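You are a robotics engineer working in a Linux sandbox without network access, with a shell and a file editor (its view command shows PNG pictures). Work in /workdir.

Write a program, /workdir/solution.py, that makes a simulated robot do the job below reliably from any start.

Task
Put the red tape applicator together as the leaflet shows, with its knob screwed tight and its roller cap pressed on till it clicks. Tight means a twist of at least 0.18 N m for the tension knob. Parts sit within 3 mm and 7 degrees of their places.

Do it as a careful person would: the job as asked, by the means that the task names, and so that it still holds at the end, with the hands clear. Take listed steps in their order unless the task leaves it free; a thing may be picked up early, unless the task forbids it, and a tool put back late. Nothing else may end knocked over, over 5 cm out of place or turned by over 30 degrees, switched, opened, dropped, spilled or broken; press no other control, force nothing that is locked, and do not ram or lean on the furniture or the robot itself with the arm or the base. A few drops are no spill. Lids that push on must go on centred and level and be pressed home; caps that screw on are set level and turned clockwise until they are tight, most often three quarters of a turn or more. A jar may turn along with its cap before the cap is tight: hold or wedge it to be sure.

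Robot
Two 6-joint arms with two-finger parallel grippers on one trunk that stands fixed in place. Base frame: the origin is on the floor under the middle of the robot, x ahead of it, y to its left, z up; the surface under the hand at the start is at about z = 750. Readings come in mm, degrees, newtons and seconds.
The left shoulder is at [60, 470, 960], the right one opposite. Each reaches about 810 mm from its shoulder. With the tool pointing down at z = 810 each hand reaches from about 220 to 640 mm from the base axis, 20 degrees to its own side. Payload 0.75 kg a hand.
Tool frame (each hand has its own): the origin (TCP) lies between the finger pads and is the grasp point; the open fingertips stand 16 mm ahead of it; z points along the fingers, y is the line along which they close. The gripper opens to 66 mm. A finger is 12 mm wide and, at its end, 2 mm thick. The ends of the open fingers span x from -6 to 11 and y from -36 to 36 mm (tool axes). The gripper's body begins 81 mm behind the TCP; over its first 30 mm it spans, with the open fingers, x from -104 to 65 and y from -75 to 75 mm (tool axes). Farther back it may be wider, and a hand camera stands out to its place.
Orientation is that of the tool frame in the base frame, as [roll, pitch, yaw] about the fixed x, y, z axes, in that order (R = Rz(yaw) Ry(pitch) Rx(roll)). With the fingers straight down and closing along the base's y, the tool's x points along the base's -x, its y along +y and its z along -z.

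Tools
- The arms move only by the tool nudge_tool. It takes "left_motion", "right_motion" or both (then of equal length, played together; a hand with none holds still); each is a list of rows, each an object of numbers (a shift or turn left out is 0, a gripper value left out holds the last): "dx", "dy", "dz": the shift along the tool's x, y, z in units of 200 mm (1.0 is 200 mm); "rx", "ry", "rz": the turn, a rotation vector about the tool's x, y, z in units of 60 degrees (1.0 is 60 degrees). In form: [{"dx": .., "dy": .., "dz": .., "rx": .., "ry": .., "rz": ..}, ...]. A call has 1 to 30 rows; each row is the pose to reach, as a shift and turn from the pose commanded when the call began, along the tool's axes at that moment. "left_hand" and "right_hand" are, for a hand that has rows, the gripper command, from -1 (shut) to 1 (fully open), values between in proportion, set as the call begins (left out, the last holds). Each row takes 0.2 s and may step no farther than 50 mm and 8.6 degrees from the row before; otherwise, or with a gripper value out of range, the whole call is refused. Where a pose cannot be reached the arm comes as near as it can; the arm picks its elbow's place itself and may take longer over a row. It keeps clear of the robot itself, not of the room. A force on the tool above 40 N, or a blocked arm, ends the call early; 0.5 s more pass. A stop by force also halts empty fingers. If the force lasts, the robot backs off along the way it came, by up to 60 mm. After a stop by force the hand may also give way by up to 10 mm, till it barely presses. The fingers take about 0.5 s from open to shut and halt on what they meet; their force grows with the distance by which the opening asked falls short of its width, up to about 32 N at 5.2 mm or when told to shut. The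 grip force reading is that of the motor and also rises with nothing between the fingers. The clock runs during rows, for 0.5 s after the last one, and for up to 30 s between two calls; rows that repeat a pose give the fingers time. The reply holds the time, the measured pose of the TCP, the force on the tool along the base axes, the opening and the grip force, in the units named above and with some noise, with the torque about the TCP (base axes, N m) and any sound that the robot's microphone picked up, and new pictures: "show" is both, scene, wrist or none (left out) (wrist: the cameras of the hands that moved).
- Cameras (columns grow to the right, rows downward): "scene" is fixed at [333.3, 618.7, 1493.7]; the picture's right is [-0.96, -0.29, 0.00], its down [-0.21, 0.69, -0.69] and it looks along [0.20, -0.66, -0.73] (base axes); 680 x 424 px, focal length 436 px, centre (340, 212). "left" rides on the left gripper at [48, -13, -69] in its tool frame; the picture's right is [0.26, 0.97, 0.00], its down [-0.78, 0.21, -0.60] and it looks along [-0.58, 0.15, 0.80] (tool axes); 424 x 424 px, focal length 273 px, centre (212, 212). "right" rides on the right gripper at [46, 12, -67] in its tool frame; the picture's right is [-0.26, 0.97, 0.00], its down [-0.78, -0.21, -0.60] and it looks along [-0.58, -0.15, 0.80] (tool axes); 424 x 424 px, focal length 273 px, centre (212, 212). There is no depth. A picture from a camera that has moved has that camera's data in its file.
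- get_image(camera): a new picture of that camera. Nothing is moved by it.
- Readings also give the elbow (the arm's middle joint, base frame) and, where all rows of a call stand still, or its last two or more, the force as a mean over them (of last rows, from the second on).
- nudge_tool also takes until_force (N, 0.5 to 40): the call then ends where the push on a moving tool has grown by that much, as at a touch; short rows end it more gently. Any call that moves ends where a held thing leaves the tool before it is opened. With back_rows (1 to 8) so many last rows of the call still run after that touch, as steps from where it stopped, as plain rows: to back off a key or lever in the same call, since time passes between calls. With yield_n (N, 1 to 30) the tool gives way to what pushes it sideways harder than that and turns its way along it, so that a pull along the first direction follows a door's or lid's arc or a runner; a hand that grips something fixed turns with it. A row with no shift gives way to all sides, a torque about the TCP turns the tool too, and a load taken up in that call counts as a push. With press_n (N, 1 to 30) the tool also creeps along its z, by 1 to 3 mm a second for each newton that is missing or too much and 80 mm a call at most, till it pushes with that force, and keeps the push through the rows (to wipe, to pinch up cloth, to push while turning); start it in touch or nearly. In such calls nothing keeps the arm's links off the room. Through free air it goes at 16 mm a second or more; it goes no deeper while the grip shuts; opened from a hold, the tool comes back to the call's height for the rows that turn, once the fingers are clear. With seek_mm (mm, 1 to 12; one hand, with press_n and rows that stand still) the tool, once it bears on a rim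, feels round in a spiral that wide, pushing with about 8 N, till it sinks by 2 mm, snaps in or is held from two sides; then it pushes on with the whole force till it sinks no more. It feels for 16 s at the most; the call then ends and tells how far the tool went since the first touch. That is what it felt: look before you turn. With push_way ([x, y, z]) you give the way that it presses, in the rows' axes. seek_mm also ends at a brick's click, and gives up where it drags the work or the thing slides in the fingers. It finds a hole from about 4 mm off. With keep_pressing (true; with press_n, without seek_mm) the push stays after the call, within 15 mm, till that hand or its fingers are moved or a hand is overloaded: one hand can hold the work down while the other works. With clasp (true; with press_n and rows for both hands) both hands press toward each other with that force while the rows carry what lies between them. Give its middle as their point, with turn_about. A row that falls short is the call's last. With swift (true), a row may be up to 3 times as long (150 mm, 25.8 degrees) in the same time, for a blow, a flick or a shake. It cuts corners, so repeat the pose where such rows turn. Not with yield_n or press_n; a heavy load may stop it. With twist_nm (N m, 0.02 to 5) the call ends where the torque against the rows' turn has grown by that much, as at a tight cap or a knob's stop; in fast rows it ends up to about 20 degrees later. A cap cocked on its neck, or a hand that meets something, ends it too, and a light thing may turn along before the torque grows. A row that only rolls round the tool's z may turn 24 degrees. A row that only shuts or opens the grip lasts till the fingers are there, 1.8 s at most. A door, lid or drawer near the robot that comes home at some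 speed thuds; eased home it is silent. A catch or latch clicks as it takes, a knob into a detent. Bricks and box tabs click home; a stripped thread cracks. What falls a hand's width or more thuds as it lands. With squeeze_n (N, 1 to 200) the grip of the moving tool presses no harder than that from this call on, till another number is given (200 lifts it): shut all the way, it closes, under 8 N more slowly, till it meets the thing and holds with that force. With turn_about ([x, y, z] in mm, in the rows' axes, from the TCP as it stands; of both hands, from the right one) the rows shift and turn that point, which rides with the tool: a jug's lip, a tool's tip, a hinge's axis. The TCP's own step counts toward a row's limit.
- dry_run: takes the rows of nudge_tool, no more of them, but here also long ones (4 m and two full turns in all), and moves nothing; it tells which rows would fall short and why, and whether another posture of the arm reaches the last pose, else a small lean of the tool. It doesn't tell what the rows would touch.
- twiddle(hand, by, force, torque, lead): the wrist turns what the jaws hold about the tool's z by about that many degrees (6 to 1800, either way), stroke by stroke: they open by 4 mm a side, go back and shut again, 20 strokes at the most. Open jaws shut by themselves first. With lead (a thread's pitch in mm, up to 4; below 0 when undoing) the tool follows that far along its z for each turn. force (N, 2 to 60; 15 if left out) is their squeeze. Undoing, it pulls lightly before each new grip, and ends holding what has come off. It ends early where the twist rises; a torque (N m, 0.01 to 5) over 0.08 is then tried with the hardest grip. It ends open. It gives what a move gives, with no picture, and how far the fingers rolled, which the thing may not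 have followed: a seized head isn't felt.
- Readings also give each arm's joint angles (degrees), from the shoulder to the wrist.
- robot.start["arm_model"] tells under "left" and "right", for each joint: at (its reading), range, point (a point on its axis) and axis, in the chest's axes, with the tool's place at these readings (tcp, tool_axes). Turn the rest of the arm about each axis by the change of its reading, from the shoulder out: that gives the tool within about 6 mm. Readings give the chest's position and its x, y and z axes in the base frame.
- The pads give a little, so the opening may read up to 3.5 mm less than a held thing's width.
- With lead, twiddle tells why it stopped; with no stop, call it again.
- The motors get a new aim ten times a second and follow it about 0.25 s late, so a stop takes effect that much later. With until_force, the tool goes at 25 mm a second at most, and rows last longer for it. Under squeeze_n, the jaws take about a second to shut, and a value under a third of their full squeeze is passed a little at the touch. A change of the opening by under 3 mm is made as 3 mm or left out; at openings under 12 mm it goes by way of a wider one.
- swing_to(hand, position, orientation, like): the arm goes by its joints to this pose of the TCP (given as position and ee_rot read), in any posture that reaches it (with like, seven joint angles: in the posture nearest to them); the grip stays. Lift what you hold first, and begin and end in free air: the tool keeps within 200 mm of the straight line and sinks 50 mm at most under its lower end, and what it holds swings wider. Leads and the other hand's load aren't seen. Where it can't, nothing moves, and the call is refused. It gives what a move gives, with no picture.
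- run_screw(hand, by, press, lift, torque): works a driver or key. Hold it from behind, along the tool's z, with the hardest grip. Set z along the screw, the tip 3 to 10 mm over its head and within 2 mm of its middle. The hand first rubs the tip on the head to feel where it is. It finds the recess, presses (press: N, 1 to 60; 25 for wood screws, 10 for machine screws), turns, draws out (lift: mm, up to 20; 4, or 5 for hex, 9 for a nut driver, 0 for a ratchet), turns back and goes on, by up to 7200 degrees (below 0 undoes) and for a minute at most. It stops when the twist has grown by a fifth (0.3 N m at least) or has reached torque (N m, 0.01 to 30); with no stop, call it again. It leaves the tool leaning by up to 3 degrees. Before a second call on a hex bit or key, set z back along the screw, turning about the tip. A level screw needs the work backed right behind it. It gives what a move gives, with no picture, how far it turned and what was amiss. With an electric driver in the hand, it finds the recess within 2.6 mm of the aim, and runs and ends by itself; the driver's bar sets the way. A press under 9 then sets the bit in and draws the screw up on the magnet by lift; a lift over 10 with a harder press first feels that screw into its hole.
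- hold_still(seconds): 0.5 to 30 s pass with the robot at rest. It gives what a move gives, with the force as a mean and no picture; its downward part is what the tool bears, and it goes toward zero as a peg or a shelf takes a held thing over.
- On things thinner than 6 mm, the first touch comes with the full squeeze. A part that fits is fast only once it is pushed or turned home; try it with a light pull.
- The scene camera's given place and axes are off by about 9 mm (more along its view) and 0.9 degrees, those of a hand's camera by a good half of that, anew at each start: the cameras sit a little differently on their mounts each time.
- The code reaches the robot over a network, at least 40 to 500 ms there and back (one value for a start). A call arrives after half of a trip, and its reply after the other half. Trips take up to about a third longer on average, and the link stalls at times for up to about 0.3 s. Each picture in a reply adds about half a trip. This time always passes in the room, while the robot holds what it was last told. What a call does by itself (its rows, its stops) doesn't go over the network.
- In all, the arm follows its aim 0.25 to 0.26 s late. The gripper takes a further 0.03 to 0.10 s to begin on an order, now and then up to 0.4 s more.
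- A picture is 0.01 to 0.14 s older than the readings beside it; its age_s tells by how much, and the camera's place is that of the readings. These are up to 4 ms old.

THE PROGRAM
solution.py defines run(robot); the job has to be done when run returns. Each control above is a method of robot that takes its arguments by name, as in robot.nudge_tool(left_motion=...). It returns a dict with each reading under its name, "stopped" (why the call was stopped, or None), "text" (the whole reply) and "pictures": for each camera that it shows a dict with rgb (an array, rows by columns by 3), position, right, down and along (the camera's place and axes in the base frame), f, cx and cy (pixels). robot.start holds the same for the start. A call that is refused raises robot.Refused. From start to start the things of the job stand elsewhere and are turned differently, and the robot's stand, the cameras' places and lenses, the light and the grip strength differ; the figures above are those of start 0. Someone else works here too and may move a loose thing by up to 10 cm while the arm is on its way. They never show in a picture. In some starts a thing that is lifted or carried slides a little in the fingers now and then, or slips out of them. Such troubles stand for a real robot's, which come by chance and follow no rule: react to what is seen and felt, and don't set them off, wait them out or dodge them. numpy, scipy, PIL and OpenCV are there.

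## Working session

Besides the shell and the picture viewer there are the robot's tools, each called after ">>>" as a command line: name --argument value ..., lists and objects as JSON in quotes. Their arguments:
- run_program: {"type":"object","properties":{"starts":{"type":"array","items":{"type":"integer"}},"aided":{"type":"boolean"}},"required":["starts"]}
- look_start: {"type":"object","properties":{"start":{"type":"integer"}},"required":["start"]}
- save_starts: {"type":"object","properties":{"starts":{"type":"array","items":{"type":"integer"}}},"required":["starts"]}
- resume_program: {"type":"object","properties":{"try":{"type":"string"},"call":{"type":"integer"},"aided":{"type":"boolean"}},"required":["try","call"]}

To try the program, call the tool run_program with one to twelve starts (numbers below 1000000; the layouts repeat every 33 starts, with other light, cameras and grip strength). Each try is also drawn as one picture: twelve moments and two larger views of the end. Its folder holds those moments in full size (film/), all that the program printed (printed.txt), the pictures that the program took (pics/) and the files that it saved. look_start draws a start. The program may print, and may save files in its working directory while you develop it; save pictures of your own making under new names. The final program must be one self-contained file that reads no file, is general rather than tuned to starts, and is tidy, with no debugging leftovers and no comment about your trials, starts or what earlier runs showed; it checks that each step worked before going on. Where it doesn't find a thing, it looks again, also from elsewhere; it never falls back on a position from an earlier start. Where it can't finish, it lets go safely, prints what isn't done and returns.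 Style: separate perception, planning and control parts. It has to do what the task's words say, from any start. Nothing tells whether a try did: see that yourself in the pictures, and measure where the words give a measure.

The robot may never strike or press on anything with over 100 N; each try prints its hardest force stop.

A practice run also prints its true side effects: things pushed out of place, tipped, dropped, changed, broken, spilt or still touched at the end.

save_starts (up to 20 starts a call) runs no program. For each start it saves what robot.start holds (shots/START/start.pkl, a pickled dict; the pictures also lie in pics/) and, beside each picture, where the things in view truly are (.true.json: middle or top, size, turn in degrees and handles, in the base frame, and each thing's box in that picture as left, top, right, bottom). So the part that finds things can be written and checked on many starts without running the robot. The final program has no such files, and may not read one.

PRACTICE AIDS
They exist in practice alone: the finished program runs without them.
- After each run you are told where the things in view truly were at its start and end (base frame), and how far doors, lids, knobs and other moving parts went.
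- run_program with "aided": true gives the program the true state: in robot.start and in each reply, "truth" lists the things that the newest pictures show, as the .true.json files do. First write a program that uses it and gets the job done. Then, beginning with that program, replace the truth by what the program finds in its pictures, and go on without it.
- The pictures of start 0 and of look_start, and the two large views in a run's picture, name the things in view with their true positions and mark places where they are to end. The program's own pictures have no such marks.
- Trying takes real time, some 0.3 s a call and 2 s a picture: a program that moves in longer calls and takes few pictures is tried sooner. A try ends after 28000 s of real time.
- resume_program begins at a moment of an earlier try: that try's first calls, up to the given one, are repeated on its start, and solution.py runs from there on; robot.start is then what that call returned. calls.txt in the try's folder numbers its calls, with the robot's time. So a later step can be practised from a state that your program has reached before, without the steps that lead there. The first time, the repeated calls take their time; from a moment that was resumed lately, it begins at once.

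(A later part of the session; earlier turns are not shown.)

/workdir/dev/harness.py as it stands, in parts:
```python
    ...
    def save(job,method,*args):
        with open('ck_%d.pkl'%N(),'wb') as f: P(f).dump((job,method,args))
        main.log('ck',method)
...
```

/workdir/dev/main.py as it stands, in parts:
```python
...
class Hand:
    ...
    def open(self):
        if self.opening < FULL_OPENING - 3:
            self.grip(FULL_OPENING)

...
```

View /workdir/runs/064_start138/film.png

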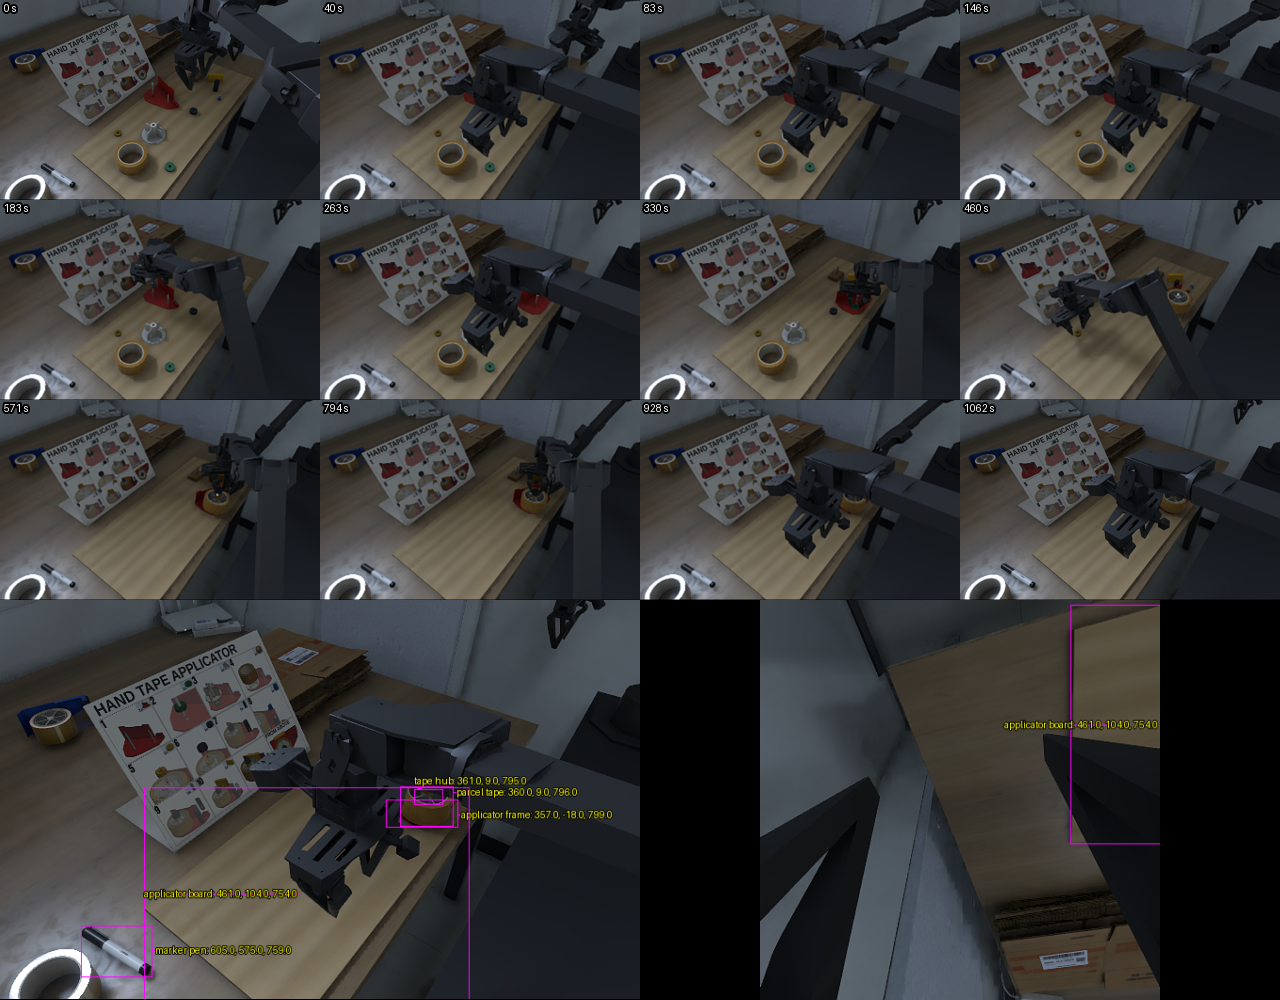

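View /workdir/runs/064_start142/film.png

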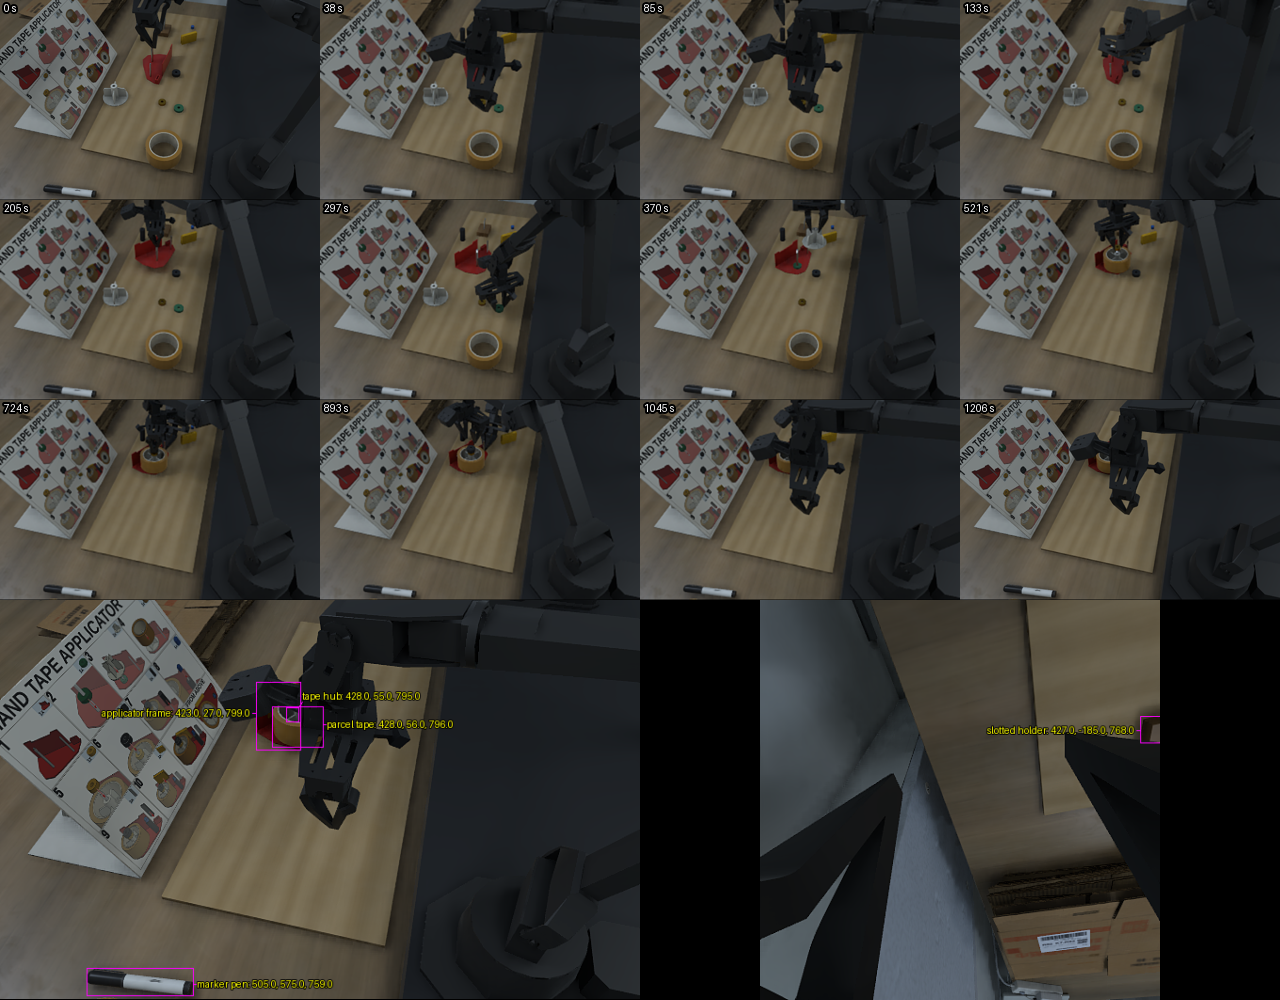

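View /workdir/runs/064_start145/film.png

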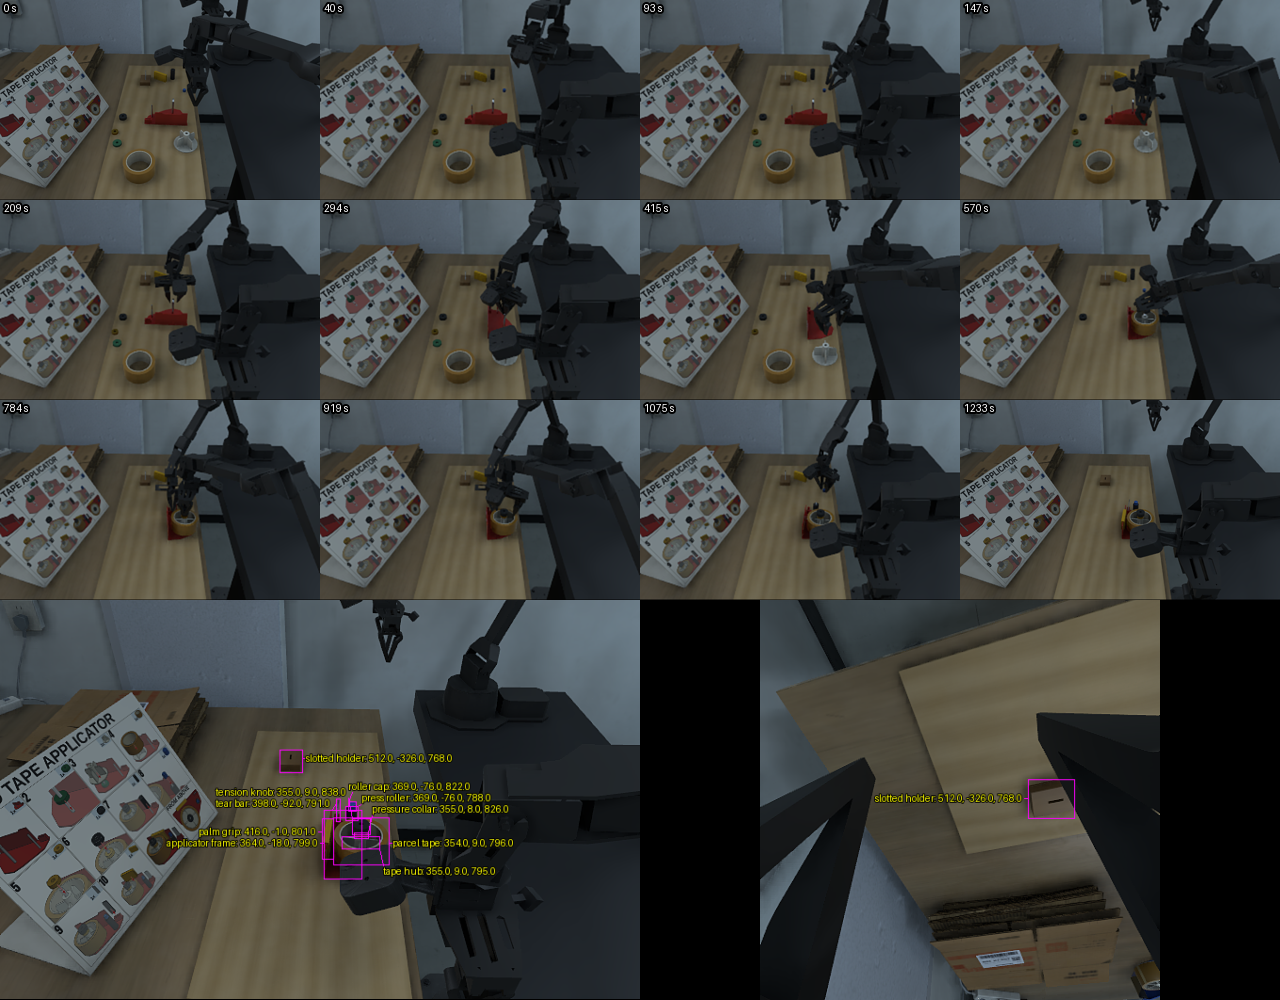

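```bash
cd /workdir && grep -n "not between the fingers" -B25 -A12 solution.py | head -150; sed -n 85,175p runs/064_start145/calls.txt | cut -c1-200
```

```text
1487-        self.target, self.aim = self.joints, self.joints + self.lead(self.joints, self.way)
1488-
1489-    @property
1490-    def place(self):
1491-        return self.arm.place(self.joints)
1492-
1493-    def load(self):
1494-        """The pose of the held thing."""
1495-        return self.place @ self.held[1]
1496-
1497-    def note(self, reply):
1498-        self.reply, self.joints, self.opening = reply, self.arm.read(reply), reply[self.side + '_gripper_width']
1499-        self.torque = reply[self.side + '_torque'][2]
1500-        if reply.get('heard'):
1501-            self.sounds.append(str(reply['heard']))
1502-
1503-    def holds(self):
1504-        """Whether the fingers still stand as wide as what they took."""
1505-        return self.held is not None and -4.5 < self.opening - self.pinch.width < 2.5 and self.opening > 0.6
1506-
1507-    def heard(self, word):
1508-        return any(word in sound for sound in self.sounds)
1509-
1510-    def check_grip(self):
1511-        if self.held and not self.holds():
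1512:            raise Trouble(f'the {self.held[0]} is not between the fingers')
1513-
1514-    def lead(self, joints, way):
1515-        """By how much the command has to be ahead of joints that move this way."""
1516-        load = np.clip(np.sin(joints[1]), -0.3, 0.8)
1517-        sag = np.array([0, -0.72 - 0.9 * load, -0.52, 0, 0, 0])
1518-        return (sag + way * np.array([0.24, 0.48 + 0.45 * load, 0.38, 0.15, 0.08, 0.18])) * DEG
1519-
1520-    def send(self, aims, **options):
1521-        """Commands these joints, one row each, and checks that a held thing is still there afterwards."""
1522-        back = inv(self.arm.chain(self.aim)[0])
1523-        rows = [untwist(back @ self.arm.chain(aim)[0]) / spread(200, 60) for aim in aims]
1524-        motion = [dict(zip(('dx', 'dy', 'dz', 'rx', 'ry', 'rz'), map(float, row))) for row in rows]
85 222.0 s nudge_tool
86 222.8 s nudge_tool
87 226.6 s nudge_tool
88 229.0 s nudge_tool
89 229.8 s nudge_tool
90 231.3 s nudge_tool
91 232.9 s nudge_tool
92 234.2 s nudge_tool
93 236.8 s nudge_tool
94 239.4 s nudge_tool
95 240.2 s nudge_tool
96 242.3 s nudge_tool
97 243.7 s nudge_tool
98 245.5 s nudge_tool
99 246.3 s nudge_tool
100 250.8 s nudge_tool
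101 252.2 s nudge_tool
102 255.0 s nudge_tool
103 261.6 s nudge_tool
104 263.2 s nudge_tool
105 264.0 s nudge_tool
106 266.7 s nudge_tool
107 270.3 s nudge_tool
108 271.1 s nudge_tool
109 272.6 s nudge_tool
110 273.6 s nudge_tool
111 275.1 s nudge_tool
112 276.0 s nudge_tool
113 276.8 s nudge_tool
114 279.0 s nudge_tool
115 281.6 s nudge_tool
116 284.2 s nudge_tool
117 285.6 s nudge_tool
118 287.4 s nudge_tool
119 288.2 s nudge_tool
120 290.9 s nudge_tool
121 291.7 s nudge_tool
122 294.5 s nudge_tool
123 296.1 s nudge_tool
124 297.5 s nudge_tool
125 299.5 s nudge_tool
126 301.1 s nudge_tool
127 303.1 s nudge_tool
128 304.1 s nudge_tool
129 309.7 s nudge_tool
130 310.5 s nudge_tool
131 317.4 s nudge_tool
132 319.2 s nudge_tool
133 320.1 s nudge_tool
134 326.8 s nudge_tool
135 333.6 s nudge_tool
136 334.4 s nudge_tool
137 335.9 s nudge_tool
138 342.6 s nudge_tool
139 346.4 s nudge_tool
140 347.4 s nudge_tool
141 348.1 s nudge_tool
142 349.8 s nudge_tool
143 354.4 s nudge_tool
144 356.4 s nudge_tool
145 357.2 s nudge_tool
146 358.7 s nudge_tool
147 359.9 s nudge_tool
148 361.1 s nudge_tool
149 361.9 s nudge_tool
150 363.4 s nudge_tool
151 364.8 s nudge_tool
152 366.6 s nudge_tool
153 367.4 s nudge_tool
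154 372.4 s nudge_tool
155 373.2 s nudge_tool
156 375.1 s nudge_tool
157 376.7 s nudge_tool
158 377.5 s nudge_tool
159 380.3 s nudge_tool
160 382.9 s nudge_tool
161 385.5 s nudge_tool
162 388.1 s nudge_tool
163 390.7 s nudge_tool
164 393.3 s nudge_tool
165 395.5 s nudge_tool
166 396.3 s nudge_tool
167 397.4 s nudge_tool
168 398.9 s nudge_tool
169 402.3 s nudge_tool
170 403.7 s nudge_tool
171 405.5 s nudge_tool
172 406.7 s nudge_tool
173 408.9 s nudge_tool
174 410.5 s nudge_tool
175 411.3 s nudge_tool
```

```bash
cd /workdir && cat > dev/mont_end.py <<'E'
import sys,glob,os
from PIL import Image, ImageDraw
def mont(files,out,cols=4,s=320):
    rows=(len(files)+cols-1)//cols
    im=Image.new('RGB',(cols*s,rows*s))
    for i,f in enumerate(files):
        a=Image.open(f).convert('RGB').resize((s,s)).point(lambda v:min(255,int(255*(v/255)**0.7)))
        ImageDraw.Draw(a).text((3,3),f.split('/')[1][-3:]+' '+os.path.basename(f),fill=(255,255,0))
        im.paste(a,((i%cols)*s,(i//cols)*s))
    im.save(out)
def wrist(st):
    return sorted([f for f in glob.glob(f'runs/064_start{st}/pics/*.png') if 'scene' not in f], key=lambda f:int(os.path.basename(f).split('_')[0]))
for st in (138,142):
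    w=wrist(st); print(st,len(w),[os.path.basename(f) for f in w[-20:]])
    mont(w[-16:],f'/tmp/end{st}.png')
w=[f for f in wrist(145) if 70<=int(os.path.basename(f).split('_')[0])<=175]
print([os.path.basename(f) for f in w])
mont(w[:30],'/tmp/f145.png',cols=6,s=250)
E
python3 dev/mont_end.py
```

```text
138 109 ['463_right.png', '468_right.png', '473_right.png', '476_right.png', '479_right.png', '483_right.png', '492_right.png', '495_right.png', '500_right.png', '504_right.png', '508_right.png', '512_right.png', '522_right.png', '524_right.png', '529_right.png', '534_right.png', '536_right.png', '540_right.png', '545_right.png', '553_right.png']
142 109 ['452_right.png', '458_right.png', '463_right.png', '465_right.png', '468_right.png', '475_right.png', '484_right.png', '486_right.png', '493_right.png', '498_right.png', '501_right.png', '506_right.png', '515_right.png', '517_right.png', '523_right.png', '528_right.png', '531_right.png', '536_right.png', '544_right.png', '553_right.png']
['072_left.png', '078_left.png', '081_left.png', '093_right.png', '100_right.png', '111_right.png', '114_right.png', '121_right.png', '125_right.png', '132_right.png', '136_right.png', '141_right.png', '148_right.png', '150_right.png', '158_right.png', '160_right.png', '164_right.png', '168_left.png', '173_left.png']
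```

View /tmp/end138.png

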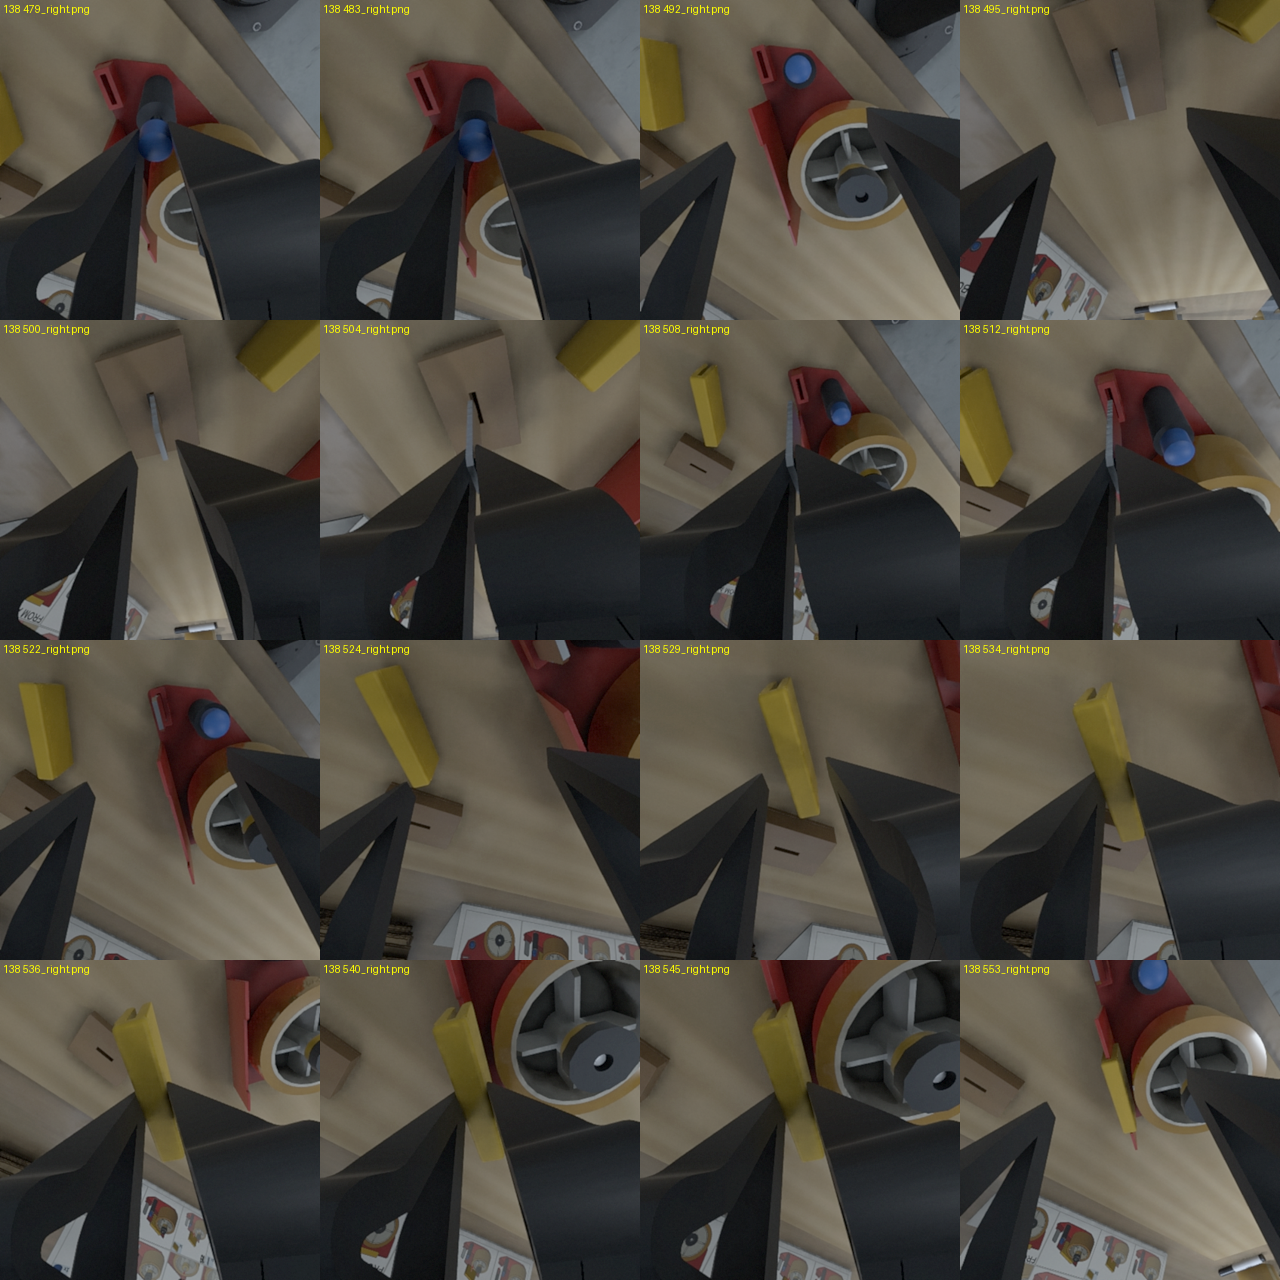

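View /tmp/end142.png

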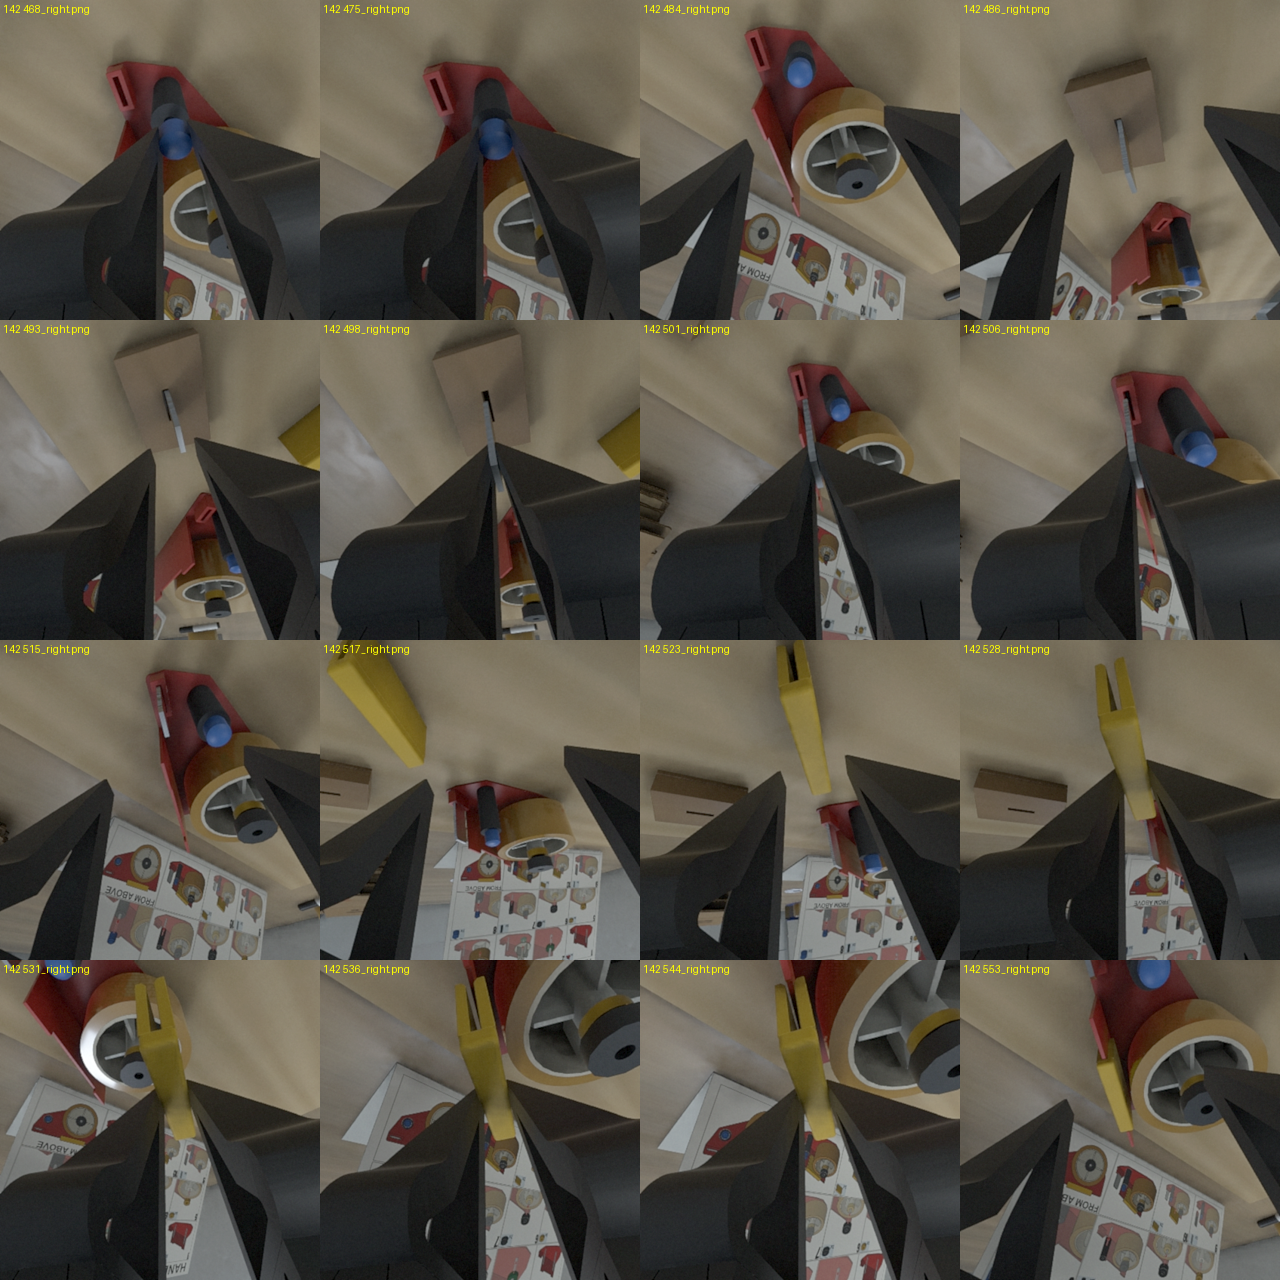

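View /tmp/f145.png

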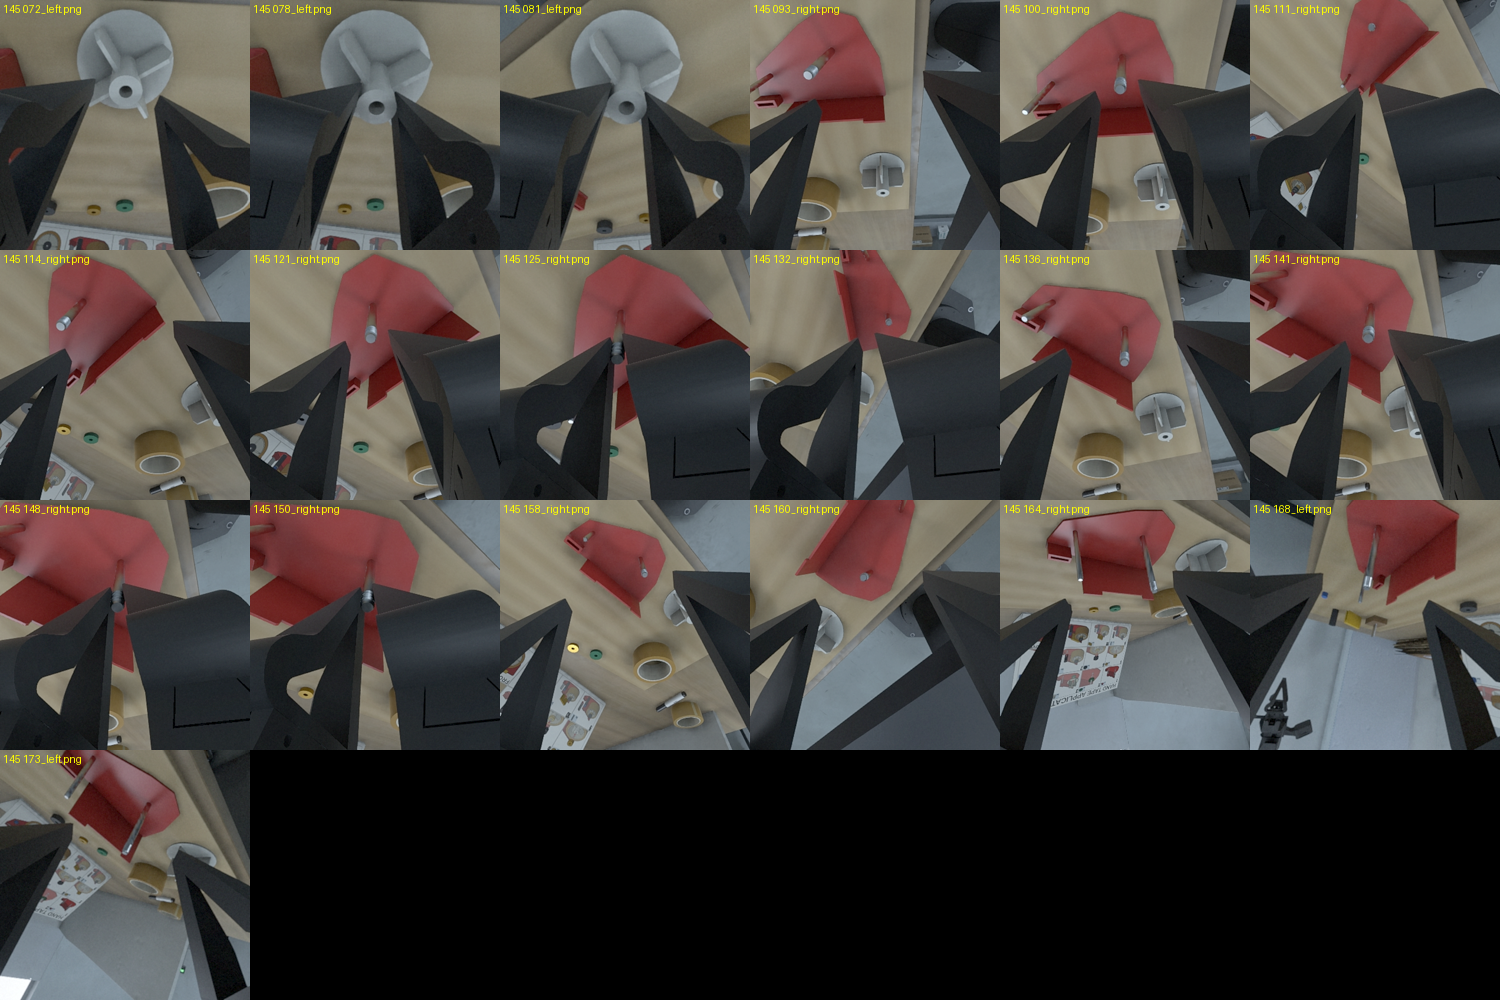

